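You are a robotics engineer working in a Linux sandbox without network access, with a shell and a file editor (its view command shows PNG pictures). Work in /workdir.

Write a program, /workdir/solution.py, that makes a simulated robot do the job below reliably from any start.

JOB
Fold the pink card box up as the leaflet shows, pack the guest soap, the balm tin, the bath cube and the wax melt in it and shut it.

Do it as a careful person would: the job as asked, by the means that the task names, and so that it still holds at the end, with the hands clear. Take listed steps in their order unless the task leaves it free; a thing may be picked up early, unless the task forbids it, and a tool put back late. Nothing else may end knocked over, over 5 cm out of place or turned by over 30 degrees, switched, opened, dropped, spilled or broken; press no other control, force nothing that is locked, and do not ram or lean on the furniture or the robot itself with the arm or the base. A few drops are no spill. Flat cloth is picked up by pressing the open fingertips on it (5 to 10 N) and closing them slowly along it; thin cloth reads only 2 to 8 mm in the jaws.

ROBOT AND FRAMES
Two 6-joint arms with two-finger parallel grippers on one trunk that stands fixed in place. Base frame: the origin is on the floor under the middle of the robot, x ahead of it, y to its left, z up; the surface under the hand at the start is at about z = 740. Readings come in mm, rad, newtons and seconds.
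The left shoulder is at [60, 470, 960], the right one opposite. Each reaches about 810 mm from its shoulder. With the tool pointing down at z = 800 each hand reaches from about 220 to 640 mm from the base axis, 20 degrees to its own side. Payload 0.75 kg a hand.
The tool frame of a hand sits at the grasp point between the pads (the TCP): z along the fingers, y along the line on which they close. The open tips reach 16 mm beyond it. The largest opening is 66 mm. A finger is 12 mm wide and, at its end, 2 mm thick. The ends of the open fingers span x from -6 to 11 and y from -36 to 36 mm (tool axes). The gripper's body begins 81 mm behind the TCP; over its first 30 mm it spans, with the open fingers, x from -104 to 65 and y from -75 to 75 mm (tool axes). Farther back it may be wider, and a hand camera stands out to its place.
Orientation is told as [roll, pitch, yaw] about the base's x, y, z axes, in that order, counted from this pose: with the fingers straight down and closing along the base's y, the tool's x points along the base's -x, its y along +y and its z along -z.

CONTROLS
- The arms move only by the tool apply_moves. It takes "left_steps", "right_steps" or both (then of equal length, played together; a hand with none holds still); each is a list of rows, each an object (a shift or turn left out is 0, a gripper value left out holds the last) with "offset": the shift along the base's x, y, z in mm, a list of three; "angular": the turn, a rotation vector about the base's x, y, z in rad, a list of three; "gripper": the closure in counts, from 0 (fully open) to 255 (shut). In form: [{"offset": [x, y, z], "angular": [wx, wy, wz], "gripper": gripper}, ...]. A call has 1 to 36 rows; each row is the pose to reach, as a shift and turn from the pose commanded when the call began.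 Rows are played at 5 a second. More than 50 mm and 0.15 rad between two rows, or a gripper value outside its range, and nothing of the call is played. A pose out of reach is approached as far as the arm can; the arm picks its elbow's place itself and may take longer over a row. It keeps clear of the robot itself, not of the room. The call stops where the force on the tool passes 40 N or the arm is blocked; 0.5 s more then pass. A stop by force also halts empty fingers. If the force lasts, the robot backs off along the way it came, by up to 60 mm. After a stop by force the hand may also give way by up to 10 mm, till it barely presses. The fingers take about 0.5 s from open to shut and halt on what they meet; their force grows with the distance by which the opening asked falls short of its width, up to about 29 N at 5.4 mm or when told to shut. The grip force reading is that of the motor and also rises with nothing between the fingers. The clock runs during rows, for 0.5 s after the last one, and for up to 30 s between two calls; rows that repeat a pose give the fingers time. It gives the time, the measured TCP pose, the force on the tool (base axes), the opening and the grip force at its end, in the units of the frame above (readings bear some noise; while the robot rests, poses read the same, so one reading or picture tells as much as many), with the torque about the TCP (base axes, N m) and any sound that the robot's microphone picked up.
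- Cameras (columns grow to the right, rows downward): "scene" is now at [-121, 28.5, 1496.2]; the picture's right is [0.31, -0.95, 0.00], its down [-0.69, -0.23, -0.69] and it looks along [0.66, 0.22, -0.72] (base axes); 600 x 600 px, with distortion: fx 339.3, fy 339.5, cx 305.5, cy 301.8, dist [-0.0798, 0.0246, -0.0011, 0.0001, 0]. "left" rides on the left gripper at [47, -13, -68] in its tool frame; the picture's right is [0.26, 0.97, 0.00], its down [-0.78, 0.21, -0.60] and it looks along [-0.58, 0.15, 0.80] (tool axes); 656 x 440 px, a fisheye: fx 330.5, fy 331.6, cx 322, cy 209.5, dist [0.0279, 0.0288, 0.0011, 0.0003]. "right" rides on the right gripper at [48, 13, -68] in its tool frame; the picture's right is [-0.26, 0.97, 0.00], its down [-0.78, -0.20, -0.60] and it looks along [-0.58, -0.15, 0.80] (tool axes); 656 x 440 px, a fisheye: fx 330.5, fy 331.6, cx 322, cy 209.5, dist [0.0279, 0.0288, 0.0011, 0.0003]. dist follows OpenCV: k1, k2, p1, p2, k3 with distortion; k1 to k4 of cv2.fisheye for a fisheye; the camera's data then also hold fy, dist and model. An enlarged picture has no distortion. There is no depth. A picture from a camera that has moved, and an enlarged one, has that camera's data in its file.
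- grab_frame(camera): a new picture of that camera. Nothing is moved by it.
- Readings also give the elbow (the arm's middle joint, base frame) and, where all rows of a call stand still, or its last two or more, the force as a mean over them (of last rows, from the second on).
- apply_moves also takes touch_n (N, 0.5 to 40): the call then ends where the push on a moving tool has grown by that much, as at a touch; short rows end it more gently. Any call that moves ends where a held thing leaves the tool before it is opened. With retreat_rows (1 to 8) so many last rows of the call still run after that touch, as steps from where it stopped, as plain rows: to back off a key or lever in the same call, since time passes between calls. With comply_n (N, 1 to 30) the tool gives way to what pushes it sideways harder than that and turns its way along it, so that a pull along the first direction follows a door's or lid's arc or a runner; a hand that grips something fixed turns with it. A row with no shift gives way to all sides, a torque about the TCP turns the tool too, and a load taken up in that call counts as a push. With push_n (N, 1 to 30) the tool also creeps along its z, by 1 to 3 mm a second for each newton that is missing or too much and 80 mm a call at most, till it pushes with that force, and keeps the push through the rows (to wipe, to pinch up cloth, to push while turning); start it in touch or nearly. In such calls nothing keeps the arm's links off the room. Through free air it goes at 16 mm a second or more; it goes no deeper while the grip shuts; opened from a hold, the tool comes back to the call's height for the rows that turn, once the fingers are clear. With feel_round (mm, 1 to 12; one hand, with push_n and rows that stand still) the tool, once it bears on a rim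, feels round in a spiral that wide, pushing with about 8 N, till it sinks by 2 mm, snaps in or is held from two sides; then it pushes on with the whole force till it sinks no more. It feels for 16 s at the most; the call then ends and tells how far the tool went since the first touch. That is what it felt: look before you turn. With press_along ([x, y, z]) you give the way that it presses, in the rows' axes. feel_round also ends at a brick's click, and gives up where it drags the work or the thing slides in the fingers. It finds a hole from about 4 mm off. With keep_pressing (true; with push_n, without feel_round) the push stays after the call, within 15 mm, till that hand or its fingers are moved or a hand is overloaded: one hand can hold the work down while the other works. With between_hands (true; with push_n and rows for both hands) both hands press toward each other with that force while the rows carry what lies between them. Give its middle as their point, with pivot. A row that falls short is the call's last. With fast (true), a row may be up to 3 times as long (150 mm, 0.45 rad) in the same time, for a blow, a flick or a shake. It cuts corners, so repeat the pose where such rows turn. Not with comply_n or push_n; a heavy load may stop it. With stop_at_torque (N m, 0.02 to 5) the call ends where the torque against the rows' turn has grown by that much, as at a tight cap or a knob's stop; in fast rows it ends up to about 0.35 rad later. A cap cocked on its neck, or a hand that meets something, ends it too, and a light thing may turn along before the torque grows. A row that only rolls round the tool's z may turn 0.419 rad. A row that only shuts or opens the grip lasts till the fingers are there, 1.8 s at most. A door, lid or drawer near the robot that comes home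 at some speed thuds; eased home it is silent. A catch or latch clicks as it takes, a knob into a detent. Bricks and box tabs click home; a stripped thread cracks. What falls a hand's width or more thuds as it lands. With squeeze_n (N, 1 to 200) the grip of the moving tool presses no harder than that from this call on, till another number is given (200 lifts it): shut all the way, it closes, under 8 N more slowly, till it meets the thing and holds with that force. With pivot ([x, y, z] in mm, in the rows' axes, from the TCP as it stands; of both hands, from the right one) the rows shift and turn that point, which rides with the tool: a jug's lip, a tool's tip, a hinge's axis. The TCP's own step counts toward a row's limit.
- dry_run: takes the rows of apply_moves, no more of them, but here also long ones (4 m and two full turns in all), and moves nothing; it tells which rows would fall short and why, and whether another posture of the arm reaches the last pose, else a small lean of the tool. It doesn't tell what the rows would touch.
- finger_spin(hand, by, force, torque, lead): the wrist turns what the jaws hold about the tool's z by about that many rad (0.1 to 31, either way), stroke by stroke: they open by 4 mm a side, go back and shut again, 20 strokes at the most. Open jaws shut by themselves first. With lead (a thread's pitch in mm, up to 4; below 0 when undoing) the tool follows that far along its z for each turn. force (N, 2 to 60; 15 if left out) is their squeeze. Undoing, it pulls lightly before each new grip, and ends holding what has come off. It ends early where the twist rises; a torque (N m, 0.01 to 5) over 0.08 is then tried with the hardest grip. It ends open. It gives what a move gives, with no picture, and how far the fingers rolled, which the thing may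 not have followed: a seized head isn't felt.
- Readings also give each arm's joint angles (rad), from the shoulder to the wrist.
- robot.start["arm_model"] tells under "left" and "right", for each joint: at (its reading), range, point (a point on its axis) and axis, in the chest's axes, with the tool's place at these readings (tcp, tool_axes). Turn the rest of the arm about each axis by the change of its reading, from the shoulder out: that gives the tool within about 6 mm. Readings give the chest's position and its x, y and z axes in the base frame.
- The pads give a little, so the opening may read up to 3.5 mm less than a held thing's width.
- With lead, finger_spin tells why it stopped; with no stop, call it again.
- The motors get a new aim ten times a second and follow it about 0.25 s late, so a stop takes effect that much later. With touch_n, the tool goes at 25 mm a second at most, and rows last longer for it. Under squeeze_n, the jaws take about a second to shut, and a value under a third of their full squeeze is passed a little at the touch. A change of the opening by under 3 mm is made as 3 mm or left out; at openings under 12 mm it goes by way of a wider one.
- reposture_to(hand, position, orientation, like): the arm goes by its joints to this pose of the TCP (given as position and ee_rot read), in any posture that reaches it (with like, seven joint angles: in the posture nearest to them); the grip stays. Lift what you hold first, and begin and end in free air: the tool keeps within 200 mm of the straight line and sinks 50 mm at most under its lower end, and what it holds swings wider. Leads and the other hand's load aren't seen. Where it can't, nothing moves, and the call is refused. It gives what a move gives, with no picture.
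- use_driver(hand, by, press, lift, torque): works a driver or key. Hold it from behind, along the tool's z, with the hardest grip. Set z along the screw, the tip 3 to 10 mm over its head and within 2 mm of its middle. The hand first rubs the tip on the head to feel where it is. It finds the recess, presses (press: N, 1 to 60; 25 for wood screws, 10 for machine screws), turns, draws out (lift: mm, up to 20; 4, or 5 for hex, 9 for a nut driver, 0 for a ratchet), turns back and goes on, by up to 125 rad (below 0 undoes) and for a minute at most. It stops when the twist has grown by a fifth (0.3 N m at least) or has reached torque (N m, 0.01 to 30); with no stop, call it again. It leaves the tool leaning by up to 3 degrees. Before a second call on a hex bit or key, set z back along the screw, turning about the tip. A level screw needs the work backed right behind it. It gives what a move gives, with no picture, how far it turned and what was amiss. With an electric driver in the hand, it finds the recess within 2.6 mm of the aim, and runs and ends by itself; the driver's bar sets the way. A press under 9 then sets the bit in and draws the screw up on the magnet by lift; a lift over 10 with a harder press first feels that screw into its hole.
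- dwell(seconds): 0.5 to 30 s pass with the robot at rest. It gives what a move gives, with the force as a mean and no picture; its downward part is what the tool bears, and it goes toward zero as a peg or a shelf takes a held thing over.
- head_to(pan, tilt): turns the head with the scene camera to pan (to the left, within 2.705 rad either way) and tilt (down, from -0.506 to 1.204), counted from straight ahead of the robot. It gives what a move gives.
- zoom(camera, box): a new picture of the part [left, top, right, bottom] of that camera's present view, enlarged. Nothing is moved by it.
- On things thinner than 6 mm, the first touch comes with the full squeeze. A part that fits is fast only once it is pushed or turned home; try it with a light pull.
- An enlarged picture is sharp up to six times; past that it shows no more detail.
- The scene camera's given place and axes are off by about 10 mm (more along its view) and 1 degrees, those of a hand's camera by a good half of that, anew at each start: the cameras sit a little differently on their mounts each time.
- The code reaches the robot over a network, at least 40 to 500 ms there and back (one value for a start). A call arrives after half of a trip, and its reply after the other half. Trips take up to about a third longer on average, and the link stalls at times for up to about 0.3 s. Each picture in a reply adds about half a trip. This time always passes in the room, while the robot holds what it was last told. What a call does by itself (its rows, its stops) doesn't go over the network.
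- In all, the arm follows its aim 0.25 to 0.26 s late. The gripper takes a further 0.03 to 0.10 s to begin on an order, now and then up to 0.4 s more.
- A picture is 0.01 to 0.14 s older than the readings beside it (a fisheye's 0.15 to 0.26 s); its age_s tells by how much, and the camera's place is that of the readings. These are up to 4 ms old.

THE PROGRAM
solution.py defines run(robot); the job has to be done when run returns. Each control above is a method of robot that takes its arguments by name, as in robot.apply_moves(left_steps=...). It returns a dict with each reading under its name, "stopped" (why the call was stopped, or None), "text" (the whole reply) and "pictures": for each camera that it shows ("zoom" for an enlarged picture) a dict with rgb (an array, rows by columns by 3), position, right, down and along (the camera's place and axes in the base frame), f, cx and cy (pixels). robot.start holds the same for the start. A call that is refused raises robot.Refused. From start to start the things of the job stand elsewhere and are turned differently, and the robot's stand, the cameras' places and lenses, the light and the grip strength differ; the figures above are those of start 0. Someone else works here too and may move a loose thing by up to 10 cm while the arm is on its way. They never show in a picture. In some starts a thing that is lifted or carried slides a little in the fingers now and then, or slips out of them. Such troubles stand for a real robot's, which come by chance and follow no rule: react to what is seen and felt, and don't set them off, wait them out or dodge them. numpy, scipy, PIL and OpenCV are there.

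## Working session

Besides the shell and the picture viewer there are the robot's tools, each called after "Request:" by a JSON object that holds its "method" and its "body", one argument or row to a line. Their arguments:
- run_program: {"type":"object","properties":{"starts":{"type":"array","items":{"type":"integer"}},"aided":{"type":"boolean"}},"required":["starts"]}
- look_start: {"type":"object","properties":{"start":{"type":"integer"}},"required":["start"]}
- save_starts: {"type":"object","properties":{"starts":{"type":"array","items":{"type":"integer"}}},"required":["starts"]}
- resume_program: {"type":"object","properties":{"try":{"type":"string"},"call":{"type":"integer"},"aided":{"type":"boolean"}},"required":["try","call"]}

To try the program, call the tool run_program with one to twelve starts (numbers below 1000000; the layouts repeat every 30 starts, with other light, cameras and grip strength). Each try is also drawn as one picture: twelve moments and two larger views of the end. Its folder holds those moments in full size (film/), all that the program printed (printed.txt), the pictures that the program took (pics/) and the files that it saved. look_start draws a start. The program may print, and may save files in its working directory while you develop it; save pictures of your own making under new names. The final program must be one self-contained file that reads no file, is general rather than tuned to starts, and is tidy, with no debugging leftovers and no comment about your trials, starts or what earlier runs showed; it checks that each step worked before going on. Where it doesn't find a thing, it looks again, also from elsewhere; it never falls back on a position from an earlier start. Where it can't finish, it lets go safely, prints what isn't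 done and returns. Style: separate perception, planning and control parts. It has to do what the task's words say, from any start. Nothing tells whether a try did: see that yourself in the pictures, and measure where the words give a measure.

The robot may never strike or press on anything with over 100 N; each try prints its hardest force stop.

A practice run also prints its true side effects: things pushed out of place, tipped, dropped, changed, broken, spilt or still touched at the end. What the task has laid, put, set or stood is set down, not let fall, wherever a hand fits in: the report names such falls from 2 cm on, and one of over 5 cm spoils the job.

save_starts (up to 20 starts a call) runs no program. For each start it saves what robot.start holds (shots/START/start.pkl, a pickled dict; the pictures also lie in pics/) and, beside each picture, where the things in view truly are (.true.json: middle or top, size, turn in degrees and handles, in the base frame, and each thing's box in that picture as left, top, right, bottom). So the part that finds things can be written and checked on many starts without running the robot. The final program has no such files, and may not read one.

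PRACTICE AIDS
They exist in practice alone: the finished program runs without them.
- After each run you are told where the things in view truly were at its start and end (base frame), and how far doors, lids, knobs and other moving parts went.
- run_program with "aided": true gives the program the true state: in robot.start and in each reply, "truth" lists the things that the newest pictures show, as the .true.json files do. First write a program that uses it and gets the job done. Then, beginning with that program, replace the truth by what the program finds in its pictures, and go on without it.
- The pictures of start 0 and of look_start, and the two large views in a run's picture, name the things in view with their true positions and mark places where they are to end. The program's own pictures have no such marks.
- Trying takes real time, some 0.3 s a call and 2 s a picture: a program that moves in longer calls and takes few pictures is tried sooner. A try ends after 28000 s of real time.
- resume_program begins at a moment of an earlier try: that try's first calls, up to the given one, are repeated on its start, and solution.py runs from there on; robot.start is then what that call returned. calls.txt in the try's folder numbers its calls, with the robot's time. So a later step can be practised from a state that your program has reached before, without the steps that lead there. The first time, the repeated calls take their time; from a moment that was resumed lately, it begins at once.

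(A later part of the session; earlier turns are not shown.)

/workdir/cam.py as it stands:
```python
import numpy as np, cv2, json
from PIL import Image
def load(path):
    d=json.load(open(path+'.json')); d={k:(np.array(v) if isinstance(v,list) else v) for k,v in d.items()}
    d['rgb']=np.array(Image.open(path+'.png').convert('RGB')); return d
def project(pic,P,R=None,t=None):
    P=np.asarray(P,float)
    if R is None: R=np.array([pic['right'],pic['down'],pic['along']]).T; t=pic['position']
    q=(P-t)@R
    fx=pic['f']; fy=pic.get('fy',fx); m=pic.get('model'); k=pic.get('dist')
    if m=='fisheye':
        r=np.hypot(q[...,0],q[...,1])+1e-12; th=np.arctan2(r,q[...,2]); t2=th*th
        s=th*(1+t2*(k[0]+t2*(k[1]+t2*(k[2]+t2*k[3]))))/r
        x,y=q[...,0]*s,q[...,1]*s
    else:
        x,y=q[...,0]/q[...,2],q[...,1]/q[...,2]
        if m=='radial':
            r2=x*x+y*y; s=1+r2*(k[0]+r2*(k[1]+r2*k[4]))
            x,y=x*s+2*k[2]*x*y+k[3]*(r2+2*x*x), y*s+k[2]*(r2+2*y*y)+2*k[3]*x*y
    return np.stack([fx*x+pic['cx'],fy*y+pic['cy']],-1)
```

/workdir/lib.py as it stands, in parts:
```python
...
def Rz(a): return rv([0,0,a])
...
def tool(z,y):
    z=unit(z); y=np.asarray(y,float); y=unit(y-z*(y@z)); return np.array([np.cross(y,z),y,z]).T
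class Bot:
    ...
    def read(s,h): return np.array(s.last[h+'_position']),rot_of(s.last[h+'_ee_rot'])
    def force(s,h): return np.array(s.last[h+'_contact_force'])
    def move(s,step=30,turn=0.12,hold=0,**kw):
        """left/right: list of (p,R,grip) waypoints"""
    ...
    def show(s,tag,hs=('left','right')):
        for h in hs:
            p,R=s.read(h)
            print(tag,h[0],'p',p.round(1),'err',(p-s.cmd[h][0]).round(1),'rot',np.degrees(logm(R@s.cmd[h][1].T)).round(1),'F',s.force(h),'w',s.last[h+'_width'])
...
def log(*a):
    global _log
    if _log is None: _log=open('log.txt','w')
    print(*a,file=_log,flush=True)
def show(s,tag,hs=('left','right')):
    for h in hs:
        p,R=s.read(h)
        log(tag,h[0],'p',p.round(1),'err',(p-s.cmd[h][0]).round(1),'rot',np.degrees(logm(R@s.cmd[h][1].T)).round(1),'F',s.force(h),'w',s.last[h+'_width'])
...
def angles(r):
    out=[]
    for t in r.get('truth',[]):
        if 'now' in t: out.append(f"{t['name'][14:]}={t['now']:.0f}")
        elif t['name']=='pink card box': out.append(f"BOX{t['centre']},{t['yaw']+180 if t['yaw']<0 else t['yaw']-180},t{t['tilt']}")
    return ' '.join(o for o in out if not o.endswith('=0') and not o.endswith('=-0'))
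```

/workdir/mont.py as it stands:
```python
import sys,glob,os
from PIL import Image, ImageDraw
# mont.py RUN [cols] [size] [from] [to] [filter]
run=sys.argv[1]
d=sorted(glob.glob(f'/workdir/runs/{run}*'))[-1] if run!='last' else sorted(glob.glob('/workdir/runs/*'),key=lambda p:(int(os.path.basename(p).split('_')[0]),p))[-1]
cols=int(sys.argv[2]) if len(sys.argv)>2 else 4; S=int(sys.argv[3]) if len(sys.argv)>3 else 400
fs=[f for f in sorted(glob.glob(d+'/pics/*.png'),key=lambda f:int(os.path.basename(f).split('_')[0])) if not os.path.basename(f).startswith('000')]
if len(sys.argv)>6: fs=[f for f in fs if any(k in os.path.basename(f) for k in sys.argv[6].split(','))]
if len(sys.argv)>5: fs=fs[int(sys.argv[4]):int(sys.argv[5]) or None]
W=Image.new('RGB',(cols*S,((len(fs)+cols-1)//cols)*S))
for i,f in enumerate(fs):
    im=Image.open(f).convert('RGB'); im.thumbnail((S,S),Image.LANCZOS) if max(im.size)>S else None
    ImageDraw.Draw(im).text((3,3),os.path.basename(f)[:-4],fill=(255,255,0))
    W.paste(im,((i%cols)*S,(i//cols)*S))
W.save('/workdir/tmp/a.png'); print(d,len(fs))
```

Request:
{"method": "run_program", "body": {
  "starts": [0],
  "aided": true
}}

```text
start 0: the program ran to its end; ended at 41 s after 33 calls; force stops 0; side effects: treat box is still touched; picture: runs/005_start0/film.png
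truly, at the start (base frame, mm): pink card box middle [493.0, -20.0, 741.0], turned -171.0 degrees; guest soap middle [393.0, 302.0, 757.0], turned -89.0 degrees; pink card box inside top [493.0, -22.0, 743.0], turned -171.0 degrees; balm tin middle [460.0, 276.0, 755.0], turned -93.0 degrees; bath cube middle [528.0, 303.0, 758.0], turned -100.0 degrees; wax melt middle [594.0, 279.0, 755.0], turned -87.0 degrees; pink card box right side middle [372.0, -40.0, 741.0], turned to 0.0 degrees (shut 90.0, open 0.0); pink card box right front ear middle [355.0, 67.0, 741.0], turned to -0.0 degrees (shut 90.0, open 0.0); pink card box right back ear middle [390.0, -145.0, 741.0], turned to 0.0 degrees (shut 90.0, open 0.0); pink card box front wall middle [476.0, 86.0, 741.0], turned to -0.0 degrees (shut 90.0, open 0.0); pink card box back wall middle [510.0, -126.0, 741.0], turned to -0.0 degrees (shut 90.0, open 0.0); pink card box wall top middle [471.0, 114.0, 741.0], turned to -0.0 degrees (shut 90.0, open 0.0); treat tray middle [492.0, 281.0, 745.0], turned -93.0 degrees; pink card box inner wall middle [467.0, 142.0, 741.0], turned to -0.0 degrees (shut 90.0, open 0.0); pink card box right lid wing middle [417.0, -248.0, 741.0], turned to 0.0 degrees (shut 90.0, open 0.0); pink card box lid middle [527.0, -227.0, 741.0], turned to 0.0 degrees (shut 90.0, open 0.0)
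truly, at the end (base frame, mm): pink card box middle [494.0, -21.0, 741.0], turned -171.0 degrees; guest soap middle [393.0, 302.0, 757.0], turned -89.0 degrees; pink card box inside top [495.0, -23.0, 743.0], turned -171.0 degrees; balm tin middle [460.0, 276.0, 755.0], turned -93.0 degrees; bath cube middle [528.0, 303.0, 758.0], turned -100.0 degrees; wax melt middle [594.0, 279.0, 755.0], turned -87.0 degrees; pink card box front wall middle [477.0, 85.0, 742.0], turned to 0.0 degrees (shut 90.0, open 0.0); pink card box right side middle [374.0, -41.0, 742.0], turned to 0.1 degrees (shut 90.0, open 0.0); pink card box wall top middle [472.0, 113.0, 742.0], turned to -0.0 degrees (shut 90.0, open 0.0); pink card box right front ear middle [356.0, 65.0, 742.0], turned to 0.0 degrees (shut 90.0, open 0.0); pink card box inner wall middle [467.0, 141.0, 742.0], turned to -0.0 degrees (shut 90.0, open 0.0); pink card box right back ear middle [392.0, -147.0, 742.0], turned to 0.0 degrees (shut 90.0, open 0.0); pink card box left front ear middle [597.0, 105.0, 742.0], turned to 0.0 degrees (shut 90.0, open 0.0); pink card box left side middle [615.0, -1.0, 742.0], turned to 0.1 degrees (shut 90.0, open 0.0); pink card box back wall middle [512.0, -127.0, 741.0], turned to 0.0 degrees (shut 90.0, open 0.0); pink card box right lid wing middle [419.0, -249.0, 742.0], turned to 0.0 degrees (shut 90.0, open 0.0)
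truly, parts that move: pink card box right side turns from 90 (shut) to 0 (open) degrees: 0 at the start, 0 to 0.1 on the way, 0.1 at the end; pink card box right front ear turns from 90 (shut) to 0 (open) degrees: -0 at the start, -0 to -0 on the way, 0 at the end; pink card box right back ear turns from 90 (shut) to 0 (open) degrees: 0 at the start, 0 to 0 on the way, 0 at the end; pink card box front wall turns from 90 (shut) to 0 (open) degrees: -0 at the start, -0 to -0 on the way, 0 at the end; pink card box back wall turns from 90 (shut) to 0 (open) degrees: -0 at the start, -0 to -0 on the way, 0 at the end; pink card box wall top turns from 90 (shut) to 0 (open) degrees: -0 at the start, -0 to -0 on the way, -0 at the end; pink card box inner wall turns from 90 (shut) to 0 (open) degrees: -0 at the start, -0 to -0 on the way, -0 at the end; pink card box right lid wing turns from 90 (shut) to 0 (open) degrees: 0 at the start, 0 to 0 on the way, 0 at the end
```

```bash
cd /workdir && ls runs/005_start0; grep ' l p' runs/005_start0/log.txt;  grep ' r p' runs/005_start0/log.txt; python3 mont.py last 3 600
```

```text
calls.txt
film
film.png
log.txt
pics
printed.txt
solution.py
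a l p [457.1  39.1 850. ] err [-3.8  4.  -5.6] rot [ 0.5  1.3 -0. ] F [-7.6  5.8  2.9] w 0.0
a l p [458.7  35.3 774.9] err [-2.2  0.2 -0.7] rot [-0.5  0.6 -0.5] F [-0.6 -0.8  3.1] w 0.0
16 l p [458.3  35.9 770.6] err [-2.6  0.8 -1. ] rot [-0.4  0.6 -0.6] F [0.3 0.7 3.5] w 0.0
13 l p [457.8  36.7 766.5] err [-3.1  1.6 -2.1] rot [-0.3  0.8 -0.5] F [-1.   0.9  4. ] w 0.0
10 l p [457.7  37.  762.6] err [-3.2  1.9 -3. ] rot [-0.3  0.8 -0.5] F [-2.3  1.5  4.4] w 0.0
7 l p [457.9  36.8 761.5] err [-3.   1.7 -1.1] rot [-0.4  0.6 -0.4] F [-2.6  3.   6.8] w 0.0
4 l p [458.8  36.  761.4] err [-2.1  0.9  1.8] rot [-0.6  0.4 -0.3] F [-4.5  2.8  9.2] w 0.0
1 l p [459.2  35.5 761.3] err [-1.7  0.4  4.7] rot [-0.8  0.4 -0.4] F [-7.9  6.7 12.8] w 0.0
-2 l p [460.1  34.8 761.4] err [-0.8 -0.3  7.8] rot [-1.   0.1 -0.2] F [-6.1  5.4 13.3] w 0.0
-5 l p [461.1  33.5 761.4] err [ 0.2 -1.6 10.8] rot [-1.2 -0.1 -0.2] F [-7.2  6.9 15.6] w 0.0
-8 l p [461.9  32.9 761.2] err [ 1.  -2.2 13.6] rot [-1.5 -0.3 -0.2] F [-8.   7.6 17.5] w 0.0
-11 l p [463.3  31.7 761.1] err [ 2.4 -3.4 16.5] rot [-1.8 -0.6 -0.2] F [-8.1  8.8 19.2] w 0.0
-14 l p [464.1  30.7 760.9] err [ 3.2 -4.4 19.3] rot [-2.  -0.7 -0.1] F [-8.6  8.5 20.4] w 0.0
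-17 l p [465.5  29.5 761.1] err [ 4.6 -5.6 22.5] rot [-2.2 -0.9 -0.2] F [-9.1  9.  22.6] w 0.0
-20 l p [466.6  28.6 761.1] err [ 5.7 -6.5 25.5] rot [-2.4 -1.1 -0.2] F [-9.8 10.2 25.9] w 0.0
-17 l p [466.7  28.4 761.1] err [ 5.8 -6.7 22.5] rot [-2.3 -1.2 -0.2] F [-6.7  7.9 20.3] w 0.0
-14 l p [466.5  28.3 761.2] err [ 5.6 -6.8 19.6] rot [-2.2 -1.2 -0.2] F [-2.9  2.5 14.9] w 0.0
-11 l p [466.3  28.3 761.4] err [ 5.4 -6.8 16.8] rot [-2.  -1.2 -0.2] F [-2.7  2.  11.9] w 0.0
-8 l p [466.1  28.4 761.5] err [ 5.2 -6.7 13.9] rot [-1.9 -1.1 -0.2] F [ 1.6 -1.7  7.3] w 0.0
-5 l p [465.5  28.8 761.4] err [ 4.6 -6.3 10.8] rot [-1.7 -1.  -0.1] F [ 3.4 -4.6  4. ] w 0.0
-2 l p [464.7  29.9 761.4] err [ 3.8 -5.2  7.8] rot [-1.4 -0.9 -0.2] F [ 6.2 -5.6  2.5] w 0.0
1 l p [463.9  30.6 761.5] err [ 3.  -4.5  4.9] rot [-1.2 -0.6 -0.2] F [ 5.1 -5.1  0.5] w 0.0
4 l p [462.2  32.4 761.5] err [ 1.3 -2.7  1.9] rot [-0.9 -0.4 -0.3] F [ 6.6 -4.9  0.2] w 0.0
7 l p [460.7  33.8 761.7] err [-0.2 -1.3 -0.9] rot [-0.6 -0.1 -0.3] F [ 6.5 -6.7 -2. ] w 0.0
10 l p [459.7  34.9 761.5] err [-1.2 -0.2 -4.1] rot [-0.4  0.2 -0.4] F [ 5.7 -5.5 -1.8] w 0.0
13 l p [458.9  35.5 761.6] err [-2.   0.4 -7. ] rot [-0.2  0.4 -0.4] F [ 6.7 -5.8 -3.8] w 0.0
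16 l p [457.8  36.5 761.6] err [ -3.1   1.4 -10. ] rot [ 0.1  0.7 -0.5] F [ 5.8 -5.6 -4.5] w 0.0
a r p [301.7 -76.2 866.3] err [ 2.  -2.2 10.7] rot [ 0.9 -0.6  0.4] F [0.7 1.9 4.1] w 0.0
a r p [314.4 -77.8 781.2] err [-5.  -6.9  5.6] rot [ 0.1 -0.2  0.9] F [-2.8 -6.1  4.5] w 0.0
16 r p [314.6 -77.7 776.6] err [-4.8 -6.8  5. ] rot [ 0.1 -0.2  0.9] F [-3.4 -5.5  4.7] w 0.0
13 r p [314.7 -77.5 774.1] err [-4.7 -6.6  5.5] rot [ 0.2 -0.3  0.9] F [-2.7 -4.4  4.6] w 0.0
10 r p [314.9 -77.4 770. ] err [-4.5 -6.5  4.4] rot [ 0.2 -0.2  0.8] F [-2.5 -4.6  6.2] w 0.0
7 r p [315.  -77.1 768.3] err [-4.4 -6.2  5.7] rot [ 0.2 -0.3  0.9] F [-1.6 -4.4  4. ] w 0.0
4 r p [314.7 -77.5 765.1] err [-4.7 -6.6  5.5] rot [ 0.1 -0.2  0.9] F [-2.  -5.3  4.8] w 0.0
1 r p [314.8 -77.3 761.7] err [-4.6 -6.4  5.1] rot [ 0.2 -0.1  0.8] F [-3.2 -5.2  5.6] w 0.0
-2 r p [314.9 -76.9 758.7] err [-4.5 -6.   5.1] rot [ 0.2 -0.2  0.9] F [-2.8 -4.9  4.8] w 0.0
-5 r p [314.7 -77.2 756. ] err [-4.7 -6.3  5.4] rot [ 0.2 -0.1  0.8] F [-3.1 -5.   5.8] w 0.0
-8 r p [315.5 -76.3 755.9] err [-3.9 -5.4  8.3] rot [ 0.5 -0.4  0.8] F [-5.  -6.4 10.3] w 0.0
-11 r p [316.  -75.8 755.7] err [-3.4 -4.9 11.1] rot [ 0.8 -0.6  0.8] F [-6.5 -9.2 15.1] w 0.0
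-14 r p [316.5 -75.3 755.6] err [-2.9 -4.4 14. ] rot [ 1.  -0.9  0.7] F [ -9.6 -14.1  20.7] w 0.0
-17 r p [317.  -74.3 755.4] err [-2.4 -3.4 16.8] rot [ 1.2 -1.2  0.6] F [-11.8 -17.7  27.8] w 0.0
-20 r p [317.4 -73.8 755.3] err [-2.  -2.9 19.7] rot [ 1.4 -1.4  0.6] F [-13.4 -20.1  30.8] w 0.0
-17 r p [317.7 -73.6 755.5] err [-1.7 -2.7 16.9] rot [ 1.4 -1.3  0.4] F [-12.  -18.6  24.8] w 0.0
-14 r p [317.5 -73.5 755.6] err [-1.9 -2.6 14. ] rot [ 1.2 -1.3  0.4] F [ -8.9 -13.2  18.2] w 0.0
-11 r p [317.3 -73.4 755.8] err [-2.1 -2.5 11.2] rot [ 1.  -1.1  0.7] F [-3.2 -6.4  9.1] w 0.0
-8 r p [317.3 -73.3 755.9] err [-2.1 -2.4  8.3] rot [ 0.9 -0.9  0.7] F [-1.8 -2.4  4.8] w 0.0
-5 r p [316.8 -73.7 755.9] err [-2.6 -2.8  5.3] rot [ 0.6 -0.5  0.6] F [ 0.5  2.8 -1.2] w 0.0
-2 r p [316.2 -74.5 756.1] err [-3.2 -3.6  2.5] rot [ 0.2 -0.3  0.8] F [ 1.1  1.8 -2.2] w 0.0
1 r p [315.7 -75.6 756.3] err [-3.7 -4.7 -0.3] rot [-0.  -0.   0.5] F [ 1.9  4.2 -5.5] w 0.0
4 r p [315.6 -75.9 757.6] err [-3.8 -5.  -2. ] rot [-0.1  0.1  0.6] F [ 1.2  4.  -6.8] w 0.0
7 r p [315.7 -75.3 760.7] err [-3.7 -4.4 -1.9] rot [-0.   0.1  0.6] F [ 1.7  5.9 -6.2] w 0.0
10 r p [316.1 -75.  764. ] err [-3.3 -4.1 -1.6] rot [ 0.1 -0.   0.6] F [ 2.7  5.8 -7.3] w 0.0
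13 r p [315.8 -75.2 767.3] err [-3.6 -4.3 -1.3] rot [-0.  -0.   0.5] F [ 1.5  4.7 -7.9] w 0.0
16 r p [315.9 -75.4 770.8] err [-3.5 -4.5 -0.8] rot [-0.   0.1  0.5] F [ 1.7  5.9 -7.2] w 0.0
/workdir/runs/005_start0 6
```

View /workdir/tmp/a.png

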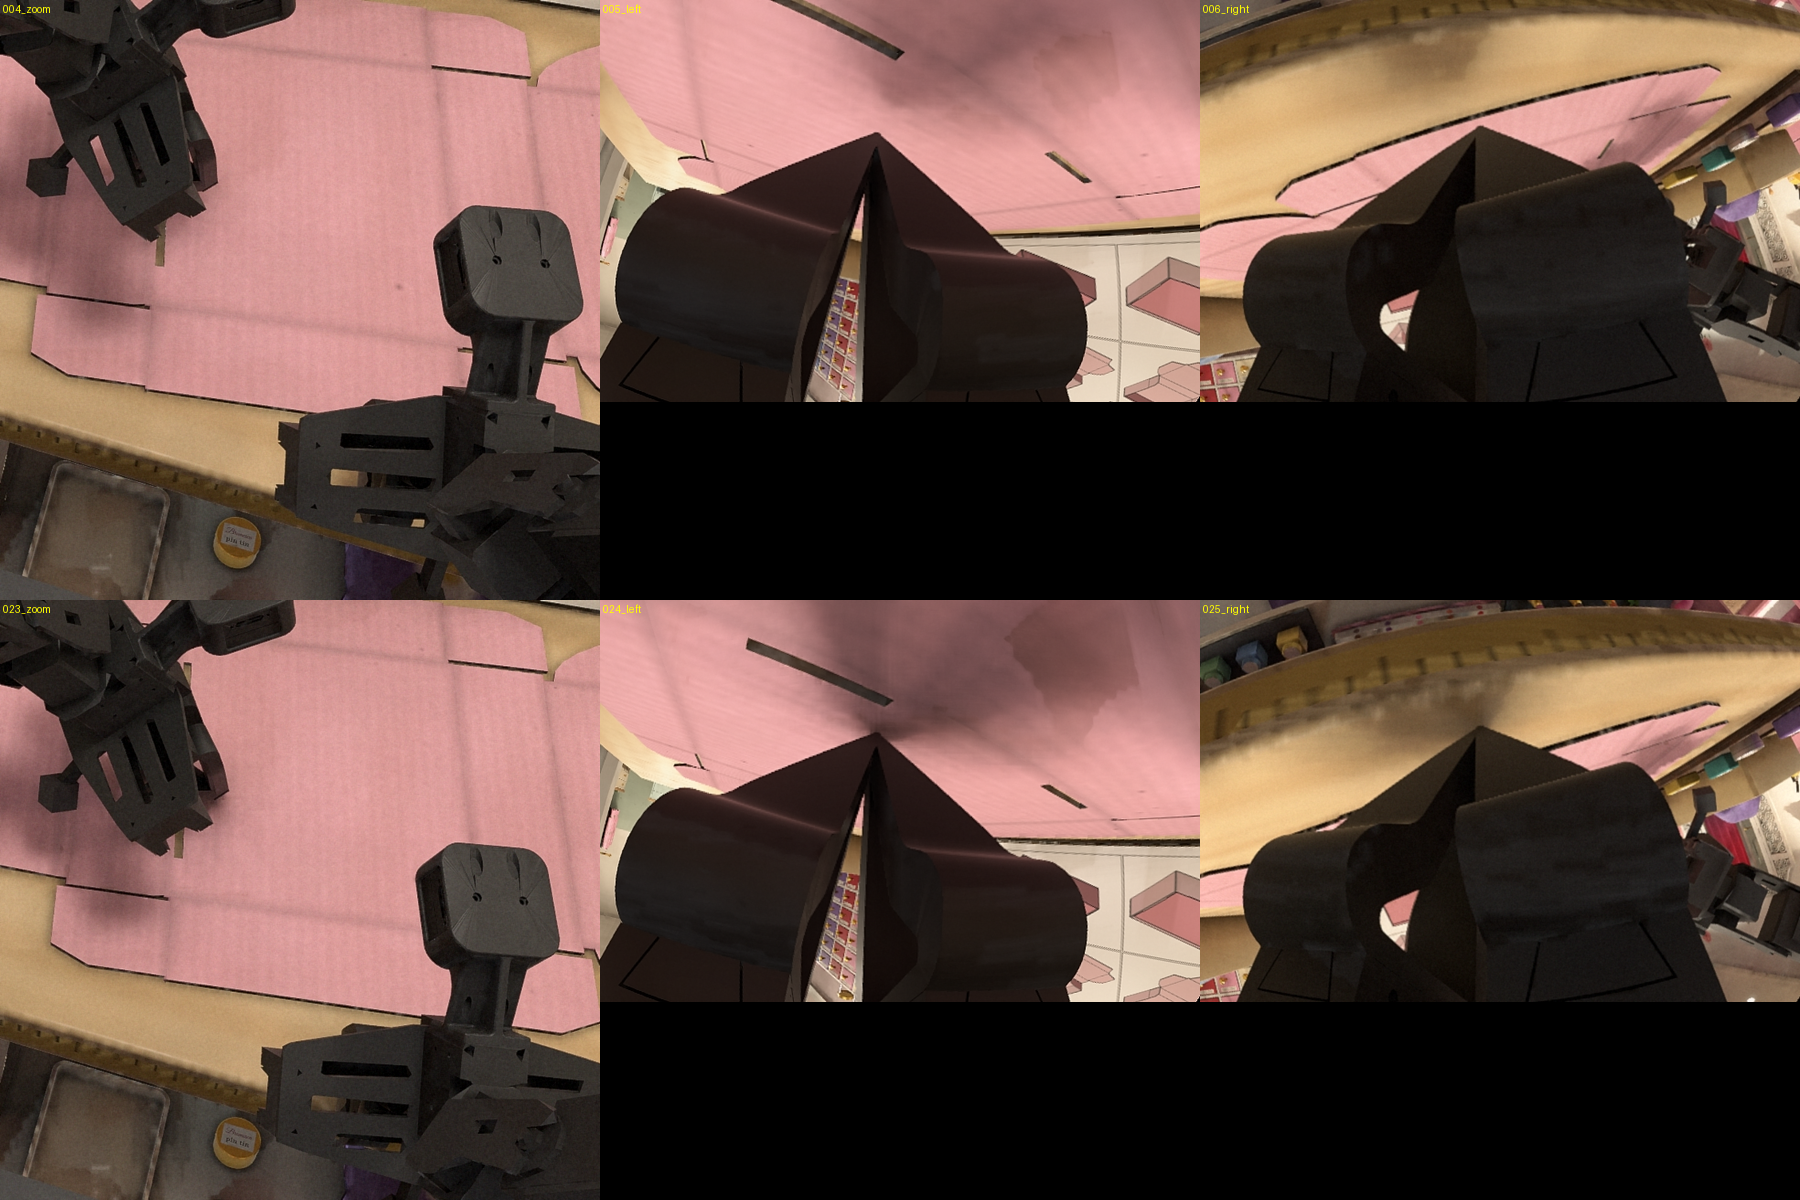

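```bash
cd /workdir && cat > solution.py <<'EOF'
import sys; sys.path.insert(0,'/workdir')
from lib import *
from cam import project
def run(robot):
    b=Bot(robot); sc=robot.start['pictures']['scene']
    def z(p,half=45):
        u,v=project(sc,p); r=robot.zoom(camera='scene',box=[int(u-half),int(v-half),int(u+half),int(v+half)]); log('   ',angles(r))
    def g(h): r=robot.grab_frame(camera=h); log('   ',angles(r))
    C=np.array([493,-20,743.]); Q=Rz(np.radians(9))
    W=lambda x,y,z=0: C+Q@[x,y,z]
    RL=tool(Q@[0.2,-0.6,-0.8],Q@[1,0.3,0])
    tip=lambda p,R: p-16*R[:,2]
    RR=tool(Q@[0.4,0.3,-0.85],Q@[0,1,0])
    def sh(tag):
        p,R=b.read('right'); log(tag,(Q.T@(p+16*R[:,2]-C)).round(1),(Q.T@b.force('right')).round(1),'L',b.read('left')[0])
    b.move(left=[(tip(W(0,60,100),RL),RL,255)],right=[(tip(W(-170,-40,100),RR),RR,255)],hold=2); b.show('a')
    b.move(left=[(tip(W(0,60,20),RL),RL,255),(tip(W(0,60,-6),RL),RL,255)],right=[(tip(W(-160,-40,20),RR),RR,255),(tip(W(-160,-40,-8),RR),RR,255)],hold=2); b.show('a')
    z(W(-80,0,20),60); g('right')
    for x in range(-158,-128,3):
        b.move(right=[(tip(W(x,-40,-7),RR),RR,255)],hold=1); sh(x)
    z(W(-80,0,20),60); g('right')
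    for h in range(-4,22,3):
        b.move(right=[(tip(W(-131+max(h,0)*0.3,-40,h),RR),RR,255)],hold=1); sh(h)
    z(W(-80,0,20),60); g('right')
    for x in range(-120,-50,10):
        b.move(right=[(tip(W(x,-40,25),RR),RR,255)],hold=1); sh(x)
        if x in (-100,-80,-60): z(W(-80,0,20),60)
    b.move(right=[(tip(W(-170,-40,30),RR),RR,255),(tip(W(-170,-140,130),RR),RR,255)],hold=1); z(W(-80,0,20),60)
    robot.dwell(seconds=20); z(W(-80,0,20),60)
EOF
```

```text
(no output)
```

Request:
{"method": "run_program", "body": {
  "starts": [0],
  "aided": true
}}

```text
start 0: the program ran to its end; ended at 63 s after 41 calls; force stops 0; side effects: treat box is still touched; picture: runs/006_start0/film.png
truly, at the start (base frame, mm): pink card box middle [493.0, -20.0, 741.0], turned -171.0 degrees; guest soap middle [393.0, 302.0, 757.0], turned -89.0 degrees; pink card box inside top [493.0, -22.0, 743.0], turned -171.0 degrees; balm tin middle [460.0, 276.0, 755.0], turned -93.0 degrees; bath cube middle [528.0, 303.0, 758.0], turned -100.0 degrees; wax melt middle [594.0, 279.0, 755.0], turned -87.0 degrees; pink card box right side middle [372.0, -40.0, 741.0], turned to 0.0 degrees (shut 90.0, open 0.0); pink card box right front ear middle [355.0, 67.0, 741.0], turned to -0.0 degrees (shut 90.0, open 0.0); pink card box right back ear middle [390.0, -145.0, 741.0], turned to 0.0 degrees (shut 90.0, open 0.0); pink card box front wall middle [476.0, 86.0, 741.0], turned to -0.0 degrees (shut 90.0, open 0.0); pink card box back wall middle [510.0, -126.0, 741.0], turned to -0.0 degrees (shut 90.0, open 0.0); pink card box wall top middle [471.0, 114.0, 741.0], turned to -0.0 degrees (shut 90.0, open 0.0); treat tray middle [492.0, 281.0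, 745.0], turned -93.0 degrees; pink card box inner wall middle [467.0, 142.0, 741.0], turned to -0.0 degrees (shut 90.0, open 0.0); pink card box right lid wing middle [417.0, -248.0, 741.0], turned to 0.0 degrees (shut 90.0, open 0.0); pink card box lid middle [527.0, -227.0, 741.0], turned to 0.0 degrees (shut 90.0, open 0.0)
truly, at the end (base frame, mm): pink card box middle [498.0, -25.0, 741.0], turned -171.0 degrees; guest soap middle [393.0, 302.0, 757.0], turned -89.0 degrees; pink card box inside top [498.0, -26.0, 743.0], turned -171.0 degrees; balm tin middle [460.0, 276.0, 755.0], turned -93.0 degrees; bath cube middle [528.0, 303.0, 758.0], turned -100.0 degrees; wax melt middle [594.0, 279.0, 755.0], turned -87.0 degrees; pink card box front wall middle [481.0, 81.0, 742.0], turned to 0.1 degrees (shut 90.0, open 0.0); pink card box wall top middle [476.0, 110.0, 742.0], turned to -0.0 degrees (shut 90.0, open 0.0); pink card box inner wall middle [472.0, 138.0, 742.0], turned to -0.0 degrees (shut 90.0, open 0.0); pink card box right front ear middle [360.0, 62.0, 742.0], turned to 0.0 degrees (shut 90.0, open 0.0); pink card box right side middle [377.0, -44.0, 741.0], turned to 0.0 degrees (shut 90.0, open 0.0); pink card box left front ear middle [601.0, 101.0, 742.0], turned to 0.0 degrees (shut 90.0, open 0.0); pink card box left side middle [618.0, -5.0, 742.0], turned to 0.0 degrees (shut 90.0, open 0.0); pink card box right back ear middle [394.0, -150.0, 742.0], turned to 0.0 degrees (shut 90.0, open 0.0); pink card box right lid wing middle [421.0, -252.0, 742.0], turned to 0.0 degrees (shut 90.0, open 0.0); pink card box back wall middle [515.0, -131.0, 741.0], turned to 0.0 degrees (shut 90.0, open 0.0)
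truly, parts that move: pink card box right side turns from 90 (shut) to 0 (open) degrees: 0 at the start, 0 to 0.1 on the way, 0 at the end; pink card box right front ear turns from 90 (shut) to 0 (open) degrees: -0 at the start, -0 to -0 on the way, 0 at the end; pink card box right back ear turns from 90 (shut) to 0 (open) degrees: 0 at the start, 0 to 0 on the way, 0 at the end; pink card box front wall turns from 90 (shut) to 0 (open) degrees: -0 at the start, -0 to 0.1 on the way, 0.1 at the end; pink card box back wall turns from 90 (shut) to 0 (open) degrees: -0 at the start, -0 to -0 on the way, 0 at the end; pink card box wall top turns from 90 (shut) to 0 (open) degrees: -0 at the start, -0 to -0 on the way, -0 at the end; pink card box inner wall turns from 90 (shut) to 0 (open) degrees: -0 at the start, -0 to -0 on the way, -0 at the end; pink card box right lid wing turns from 90 (shut) to 0 (open) degrees: 0 at the start, 0 to 0 on the way, 0 at the end
```

```bash
cd /workdir && cat runs/006_start0/log.txt; python3 mont.py last 4 400
```

```text
a l p [477.2  51.6 850.2] err [-1.8  3.5 -5.4] rot [0.1 1.2 0.1] F [-8.6  5.6  2.4] w 0.0
a r p [324.7 -95.7 859.3] err [-1.  -3.8  2.5] rot [ 0.2  0.3 -0.1] F [ 2.6  6.1 -1.6] w 0.0
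a l p [480.2  47.7 761.3] err [ 1.2 -0.4 11.7] rot [-1.5  0.1 -0.2] F [-9.6  7.  16.6] w 0.0
a r p [331.9 -94.3 758.2] err [-3.7 -3.9  9.4] rot [ 0.5 -0.2  0.5] F [-4.5 -6.7  8.9] w 0.0
    BOX[496.0, -23.0, 741.0],9.0,t0
    BOX[496.0, -23.0, 741.0],9.0,t0
-158 [-164.   -42.8    1.5] [-5.1 -5.2  8.5] L [480.4  47.4 761.4]
-155 [-163.2  -42.4    1.5] [-9.7 -7.2 11.7] L [480.5  47.4 761.3]
-152 [-161.1  -40.8    1.7] [-11.1  -7.5  12.1] L [480.6  47.3 761.3]
-149 [-159.2  -39.7    1.7] [-12.   -8.6  14.1] L [480.7  47.2 761.3]
-146 [-157.1  -38.4    1.6] [-12.8  -7.5  13.8] L [481.   47.  761.3]
-143 [-155.   -37.8    1.9] [-12.4  -6.9  14. ] L [481.   46.9 761.3]
-140 [-152.6  -36.4    1.9] [-11.4  -7.2  13.4] L [481.1  46.9 761.3]
-137 [-149.8  -35.6    2. ] [-11.6  -6.3  12.7] L [481.1  46.8 761.3]
-134 [-147.2  -34.9    1.9] [-11.3  -6.1  12.4] L [481.2  46.7 761.3]
-131 [-144.6  -34.6    2. ] [-10.4  -5.1  12. ] L [481.2  46.7 761.3]
    BOX[497.0, -24.0, 741.0],9.0,t0
    BOX[497.0, -24.0, 741.0],9.0,t0
-4 [-143.6  -35.3    1.9] [-4.3 -1.6  4.5] L [481.3  46.6 761.4]
-1 [-143.3  -35.8    1.9] [-2.5  0.7  1.7] L [481.3  46.5 761.4]
2 [-142.4  -38.4    1.9] [-1.4  0.2 -1.5] L [481.3  46.5 761.4]
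5 [-140.8  -42.     2. ] [-1.2 -0.2 -3.4] L [481.2  46.8 761.5]
8 [-138.8  -44.6    2.8] [-0.4  0.5 -4.1] L [481.3  46.7 761.6]
11 [-137.4  -47.4    3.5] [-0.2 -1.4 -5.6] L [481.3  46.7 761.5]
14 [-136.8  -47.3    7.2] [-1.5 -1.5 -5.4] L [481.3  46.7 761.5]
17 [-135.9  -47.    10.2] [-0.8 -1.2 -5.2] L [481.4  46.7 761.5]
20 [-135.   -47.7   13.3] [-0.3 -0.1 -5.4] L [481.4  46.6 761.5]
    BOX[497.0, -24.0, 741.0],9.0,t0
    BOX[497.0, -24.0, 741.0],9.0,t0
-120 [-130.8  -47.2   18.3] [-1.2 -0.  -7.1] L [481.4  46.6 761.5]
-110 [-117.8  -45.4   26. ] [-6.4 -4.8 -0.3] L [481.5  46.6 761.5]
-100 [-107.9  -43.2   28.7] [-6.7 -5.8  2.6] L [481.5  46.6 761.5]
    BOX[497.0, -24.0, 741.0],9.0,t0
-90 [-96.7 -44.2  28.6] [-7.2 -5.3  3. ] L [481.5  46.5 761.5]
-80 [-87.3 -43.3  27.2] [-7.5 -5.3  2.1] L [481.5  46.5 761.5]
    BOX[497.0, -24.0, 741.0],9.0,t0
-70 [-77.3 -44.2  27.4] [-8.1 -4.5  2.9] L [481.6  46.5 761.5]
-60 [-67.7 -43.7  27.3] [-7.9 -5.3  3.6] L [481.6  46.5 761.5]
    BOX[497.0, -24.0, 741.0],9.0,t0
    BOX[498.0, -24.0, 741.0],9.0,t0
    BOX[498.0, -25.0, 741.0],9.0,t0
/workdir/runs/006_start0 11
```

View /workdir/tmp/a.png

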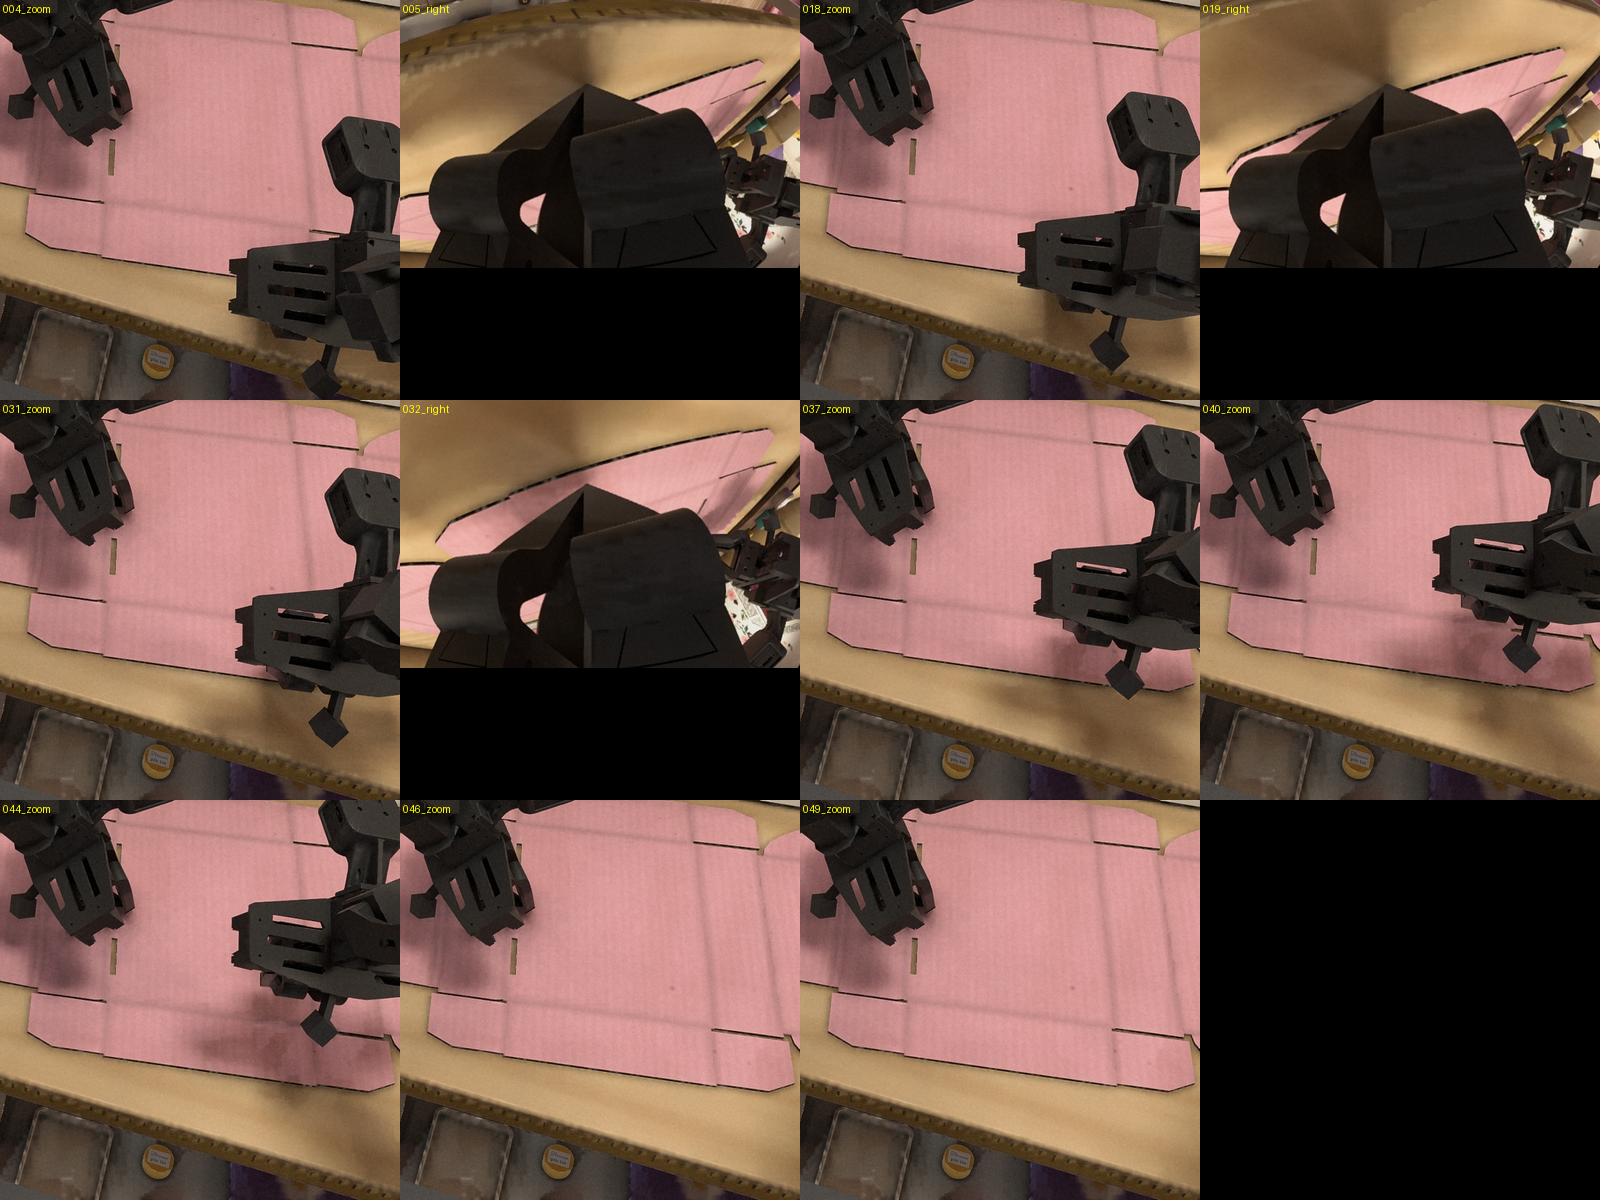

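```bash
cd /workdir && cat > solution.py <<'EOF'
import sys; sys.path.insert(0,'/workdir')
from lib import *
from cam import project
def run(robot):
    b=Bot(robot); sc=robot.start['pictures']['scene']
    def z(p,half=45):
        u,v=project(sc,p); r=robot.zoom(camera='scene',box=[int(u-half),int(v-half),int(u+half),int(v+half)]); log('   ',angles(r))
    def g(h): r=robot.grab_frame(camera=h); log('   ',angles(r))
    C=np.array([493,-20,743.]); Q=Rz(np.radians(9))
    W=lambda x,y,z=0: C+Q@[x,y,z]
    RL=tool(Q@[0.2,-0.6,-0.8],Q@[1,0.3,0])
    tip=lambda p,R: p-16*R[:,2]
    RR=tool(Q@[0.4,0.3,-0.85],Q@[0,1,0])
    def sh(tag):
        p,R=b.read('right'); log(tag,(Q.T@(p+16*R[:,2]-C)).round(1),(Q.T@b.force('right')).round(1),'L',b.read('left')[0])
    b.move(left=[(tip(W(0,30,100),RL),RL,255)],right=[(tip(W(-170,20,100),RR),RR,255)],hold=2)
    b.move(left=[(tip(W(0,30,20),RL),RL,255),(tip(W(0,30,-10),RL),RL,255)],right=[(tip(W(-160,20,20),RR),RR,255),(tip(W(-155,20,-5),RR),RR,255)],hold=2)
    for x in range(-146,-114,3):
        b.move(right=[(tip(W(x,20,-3),RR),RR,255)],hold=1); sh(x)
    g('right')
    for h in range(0,25,3):
        b.move(right=[(tip(W(-116+max(h-10,0)*0.3,20,h),RR),RR,255)],hold=1); sh(h)
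    z(W(-80,0,20),60); g('right')
    for x in range(-100,-30,10):
        b.move(right=[(tip(W(x,20,25),RR),RR,255)],hold=1); sh(x)
        if x in (-80,-60,-40): z(W(-80,0,20),60)
    b.move(right=[(tip(W(-170,20,30),RR),RR,255),(tip(W(-170,-140,130),RR),RR,255)],hold=1); z(W(-80,0,20),60)
    robot.dwell(seconds=20); z(W(-80,0,20),60)
EOF
cat > l.sh <<'EOF'
d=$(ls -d /workdir/runs/* | sort -t/ -k4 -n | tail -1); echo $d; cat $d/log.txt
EOF
```

```text
(no output)
```

Request:
{"method": "run_program", "body": {
  "starts": [0],
  "aided": true
}}

```text
start 0: the program ran to its end; ended at 63 s after 39 calls; force stops 0; side effects: treat box is still touched; picture: runs/007_start0/film.png
truly, at the start (base frame, mm): pink card box middle [493.0, -20.0, 741.0], turned -171.0 degrees; guest soap middle [393.0, 302.0, 757.0], turned -89.0 degrees; pink card box inside top [493.0, -22.0, 743.0], turned -171.0 degrees; balm tin middle [460.0, 276.0, 755.0], turned -93.0 degrees; bath cube middle [528.0, 303.0, 758.0], turned -100.0 degrees; wax melt middle [594.0, 279.0, 755.0], turned -87.0 degrees; pink card box right side middle [372.0, -40.0, 741.0], turned to 0.0 degrees (shut 90.0, open 0.0); pink card box right front ear middle [355.0, 67.0, 741.0], turned to -0.0 degrees (shut 90.0, open 0.0); pink card box right back ear middle [390.0, -145.0, 741.0], turned to 0.0 degrees (shut 90.0, open 0.0); pink card box front wall middle [476.0, 86.0, 741.0], turned to -0.0 degrees (shut 90.0, open 0.0); pink card box back wall middle [510.0, -126.0, 741.0], turned to -0.0 degrees (shut 90.0, open 0.0); pink card box wall top middle [471.0, 114.0, 741.0], turned to -0.0 degrees (shut 90.0, open 0.0); treat tray middle [492.0, 281.0, 745.0], turned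 -93.0 degrees; pink card box inner wall middle [467.0, 142.0, 741.0], turned to -0.0 degrees (shut 90.0, open 0.0); pink card box right lid wing middle [417.0, -248.0, 741.0], turned to 0.0 degrees (shut 90.0, open 0.0); pink card box lid middle [527.0, -227.0, 741.0], turned to 0.0 degrees (shut 90.0, open 0.0)
truly, at the end (base frame, mm): pink card box middle [502.0, -23.0, 741.0], turned -172.0 degrees; guest soap middle [393.0, 302.0, 757.0], turned -89.0 degrees; pink card box inside top [503.0, -25.0, 743.0], turned -172.0 degrees; balm tin middle [460.0, 276.0, 755.0], turned -93.0 degrees; bath cube middle [528.0, 303.0, 758.0], turned -100.0 degrees; wax melt middle [594.0, 279.0, 755.0], turned -87.0 degrees; pink card box front wall middle [487.0, 83.0, 741.0], turned to 0.0 degrees (shut 90.0, open 0.0); pink card box wall top middle [483.0, 112.0, 742.0], turned to -0.0 degrees (shut 90.0, open 0.0); pink card box right side middle [381.0, -40.0, 741.0], turned to 0.0 degrees (shut 90.0, open 0.0); pink card box inner wall middle [479.0, 140.0, 742.0], turned to -0.0 degrees (shut 90.0, open 0.0); pink card box right front ear middle [366.0, 66.0, 742.0], turned to 0.1 degrees (shut 90.0, open 0.0); pink card box left side middle [623.0, -6.0, 742.0], turned to 0.0 degrees (shut 90.0, open 0.0); pink card box back wall middle [518.0, -129.0, 741.0], turned to 0.0 degrees (shut 90.0, open 0.0); pink card box left front ear middle [608.0, 101.0, 742.0], turned to 0.0 degrees (shut 90.0, open 0.0); pink card box right back ear middle [397.0, -146.0, 742.0], turned to 0.1 degrees (shut 90.0, open 0.0); pink card box right lid wing middle [422.0, -249.0, 742.0], turned to 0.0 degrees (shut 90.0, open 0.0)
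truly, parts that move: pink card box right side turns from 90 (shut) to 0 (open) degrees: 0 at the start, 0 to 0 on the way, 0 at the end; pink card box right front ear turns from 90 (shut) to 0 (open) degrees: -0 at the start, -0 to 0.1 on the way, 0.1 at the end; pink card box right back ear turns from 90 (shut) to 0 (open) degrees: 0 at the start, 0 to 0.1 on the way, 0.1 at the end; pink card box front wall turns from 90 (shut) to 0 (open) degrees: -0 at the start, -0 to -0 on the way, 0 at the end; pink card box back wall turns from 90 (shut) to 0 (open) degrees: -0 at the start, -0 to -0 on the way, 0 at the end; pink card box wall top turns from 90 (shut) to 0 (open) degrees: -0 at the start, -0 to -0 on the way, -0 at the end; pink card box inner wall turns from 90 (shut) to 0 (open) degrees: -0 at the start, -0 to -0 on the way, -0 at the end; pink card box right lid wing turns from 90 (shut) to 0 (open) degrees: 0 at the start, 0 to 0 on the way, 0 at the end
```

```bash
cd /workdir && sh l.sh; python3 mont.py last 4 350
```

```text
/workdir/runs/007_start0
-146 [-151.9   14.4    1.5] [-5.6 -6.8  3.6] L [484.7  16.1 760.9]
-143 [-150.3   15.8    1.2] [-6.6 -6.   5.9] L [484.8  16.  760.9]
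-140 [-148.3   17.     1.3] [-6.5 -6.8  4.7] L [484.9  15.9 760.9]
-137 [-146.1   17.9    1.4] [-7.6 -8.2  7.4] L [485.   15.9 760.9]
-134 [-143.9   19.2    1.3] [-7.9 -6.9  7.5] L [485.   15.8 760.9]
-131 [-142.    19.6    1.4] [-8.4 -6.9  7.2] L [485.1  15.7 760.9]
-128 [-140.4   20.3    1.4] [-8.9 -8.   7.9] L [485.3  15.8 761.1]
-125 [-139.4   20.5    1.4] [-11.1  -9.    7.7] L [485.8  15.8 761.1]
-122 [-138.3   21.3    1.5] [-12.2  -9.7   8.6] L [486.8  16.1 761. ]
-119 [-136.1   22.8    1.6] [-13.3  -8.9   8.6] L [488.5  17.1 761. ]
-116 [-134.6   24.2    1.7] [-13.1  -9.1   9.7] L [489.6  17.8 761. ]
    BOX[502.0, -23.0, 741.0],8.0,t0
0 [-133.5   24.4    2.4] [-9.8 -5.6  5.3] L [489.7  17.8 761. ]
3 [-132.5   24.3    2.6] [-7.2 -1.8  2.2] L [489.8  17.8 761. ]
6 [-132.3   23.8    2.8] [-3.2  0.8 -1.1] L [489.8  17.8 761. ]
9 [-131.5   21.9    3.5] [-2.9  2.2 -3.2] L [489.8  17.8 761. ]
12 [-128.5   17.9    4.4] [-3.9  1.8 -1.1] L [489.8  17.7 761. ]
15 [-123.9   12.6    5.5] [ 0.4  1.8 -6.2] L [489.8  17.7 761. ]
18 [-123.4   11.4    7.3] [-2.1 -0.8 -6.5] L [489.8  17.7 761. ]
21 [-123.1   11.    10. ] [-1.3  0.1 -5.4] L [489.8  17.7 761. ]
24 [-122.2   11.    13. ] [-1.  -0.3 -5.6] L [489.8  17.7 761. ]
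    BOX[502.0, -23.0, 741.0],8.0,t0
    BOX[502.0, -23.0, 741.0],8.0,t0
-100 [-107.9   13.6   23.4] [-5.  -5.8  0. ] L [489.8  17.7 761. ]
-90 [-96.8  15.3  26.8] [-6.9 -6.9  2.6] L [489.8  17.7 761. ]
-80 [-86.2  15.4  26.8] [-7.4 -6.9  2.4] L [489.9  17.7 761. ]
    BOX[502.0, -23.0, 741.0],8.0,t0
-70 [-76.3  14.6  25.7] [-8.  -7.4  2.5] L [489.9  17.7 761. ]
-60 [-66.6  14.8  25.3] [-9.  -6.7  3. ] L [489.9  17.6 761. ]
    BOX[502.0, -23.0, 741.0],8.0,t0
-50 [-56.7  15.7  25.7] [-8.8 -7.6  2.9] L [489.9  17.6 761. ]
-40 [-47.   15.3  26. ] [-8.2 -7.3  2.8] L [489.9  17.6 761. ]
    BOX[502.0, -23.0, 741.0],8.0,t0
    BOX[502.0, -23.0, 741.0],8.0,t0
    BOX[502.0, -23.0, 741.0],8.0,t0
/workdir/runs/007_start0 8
```

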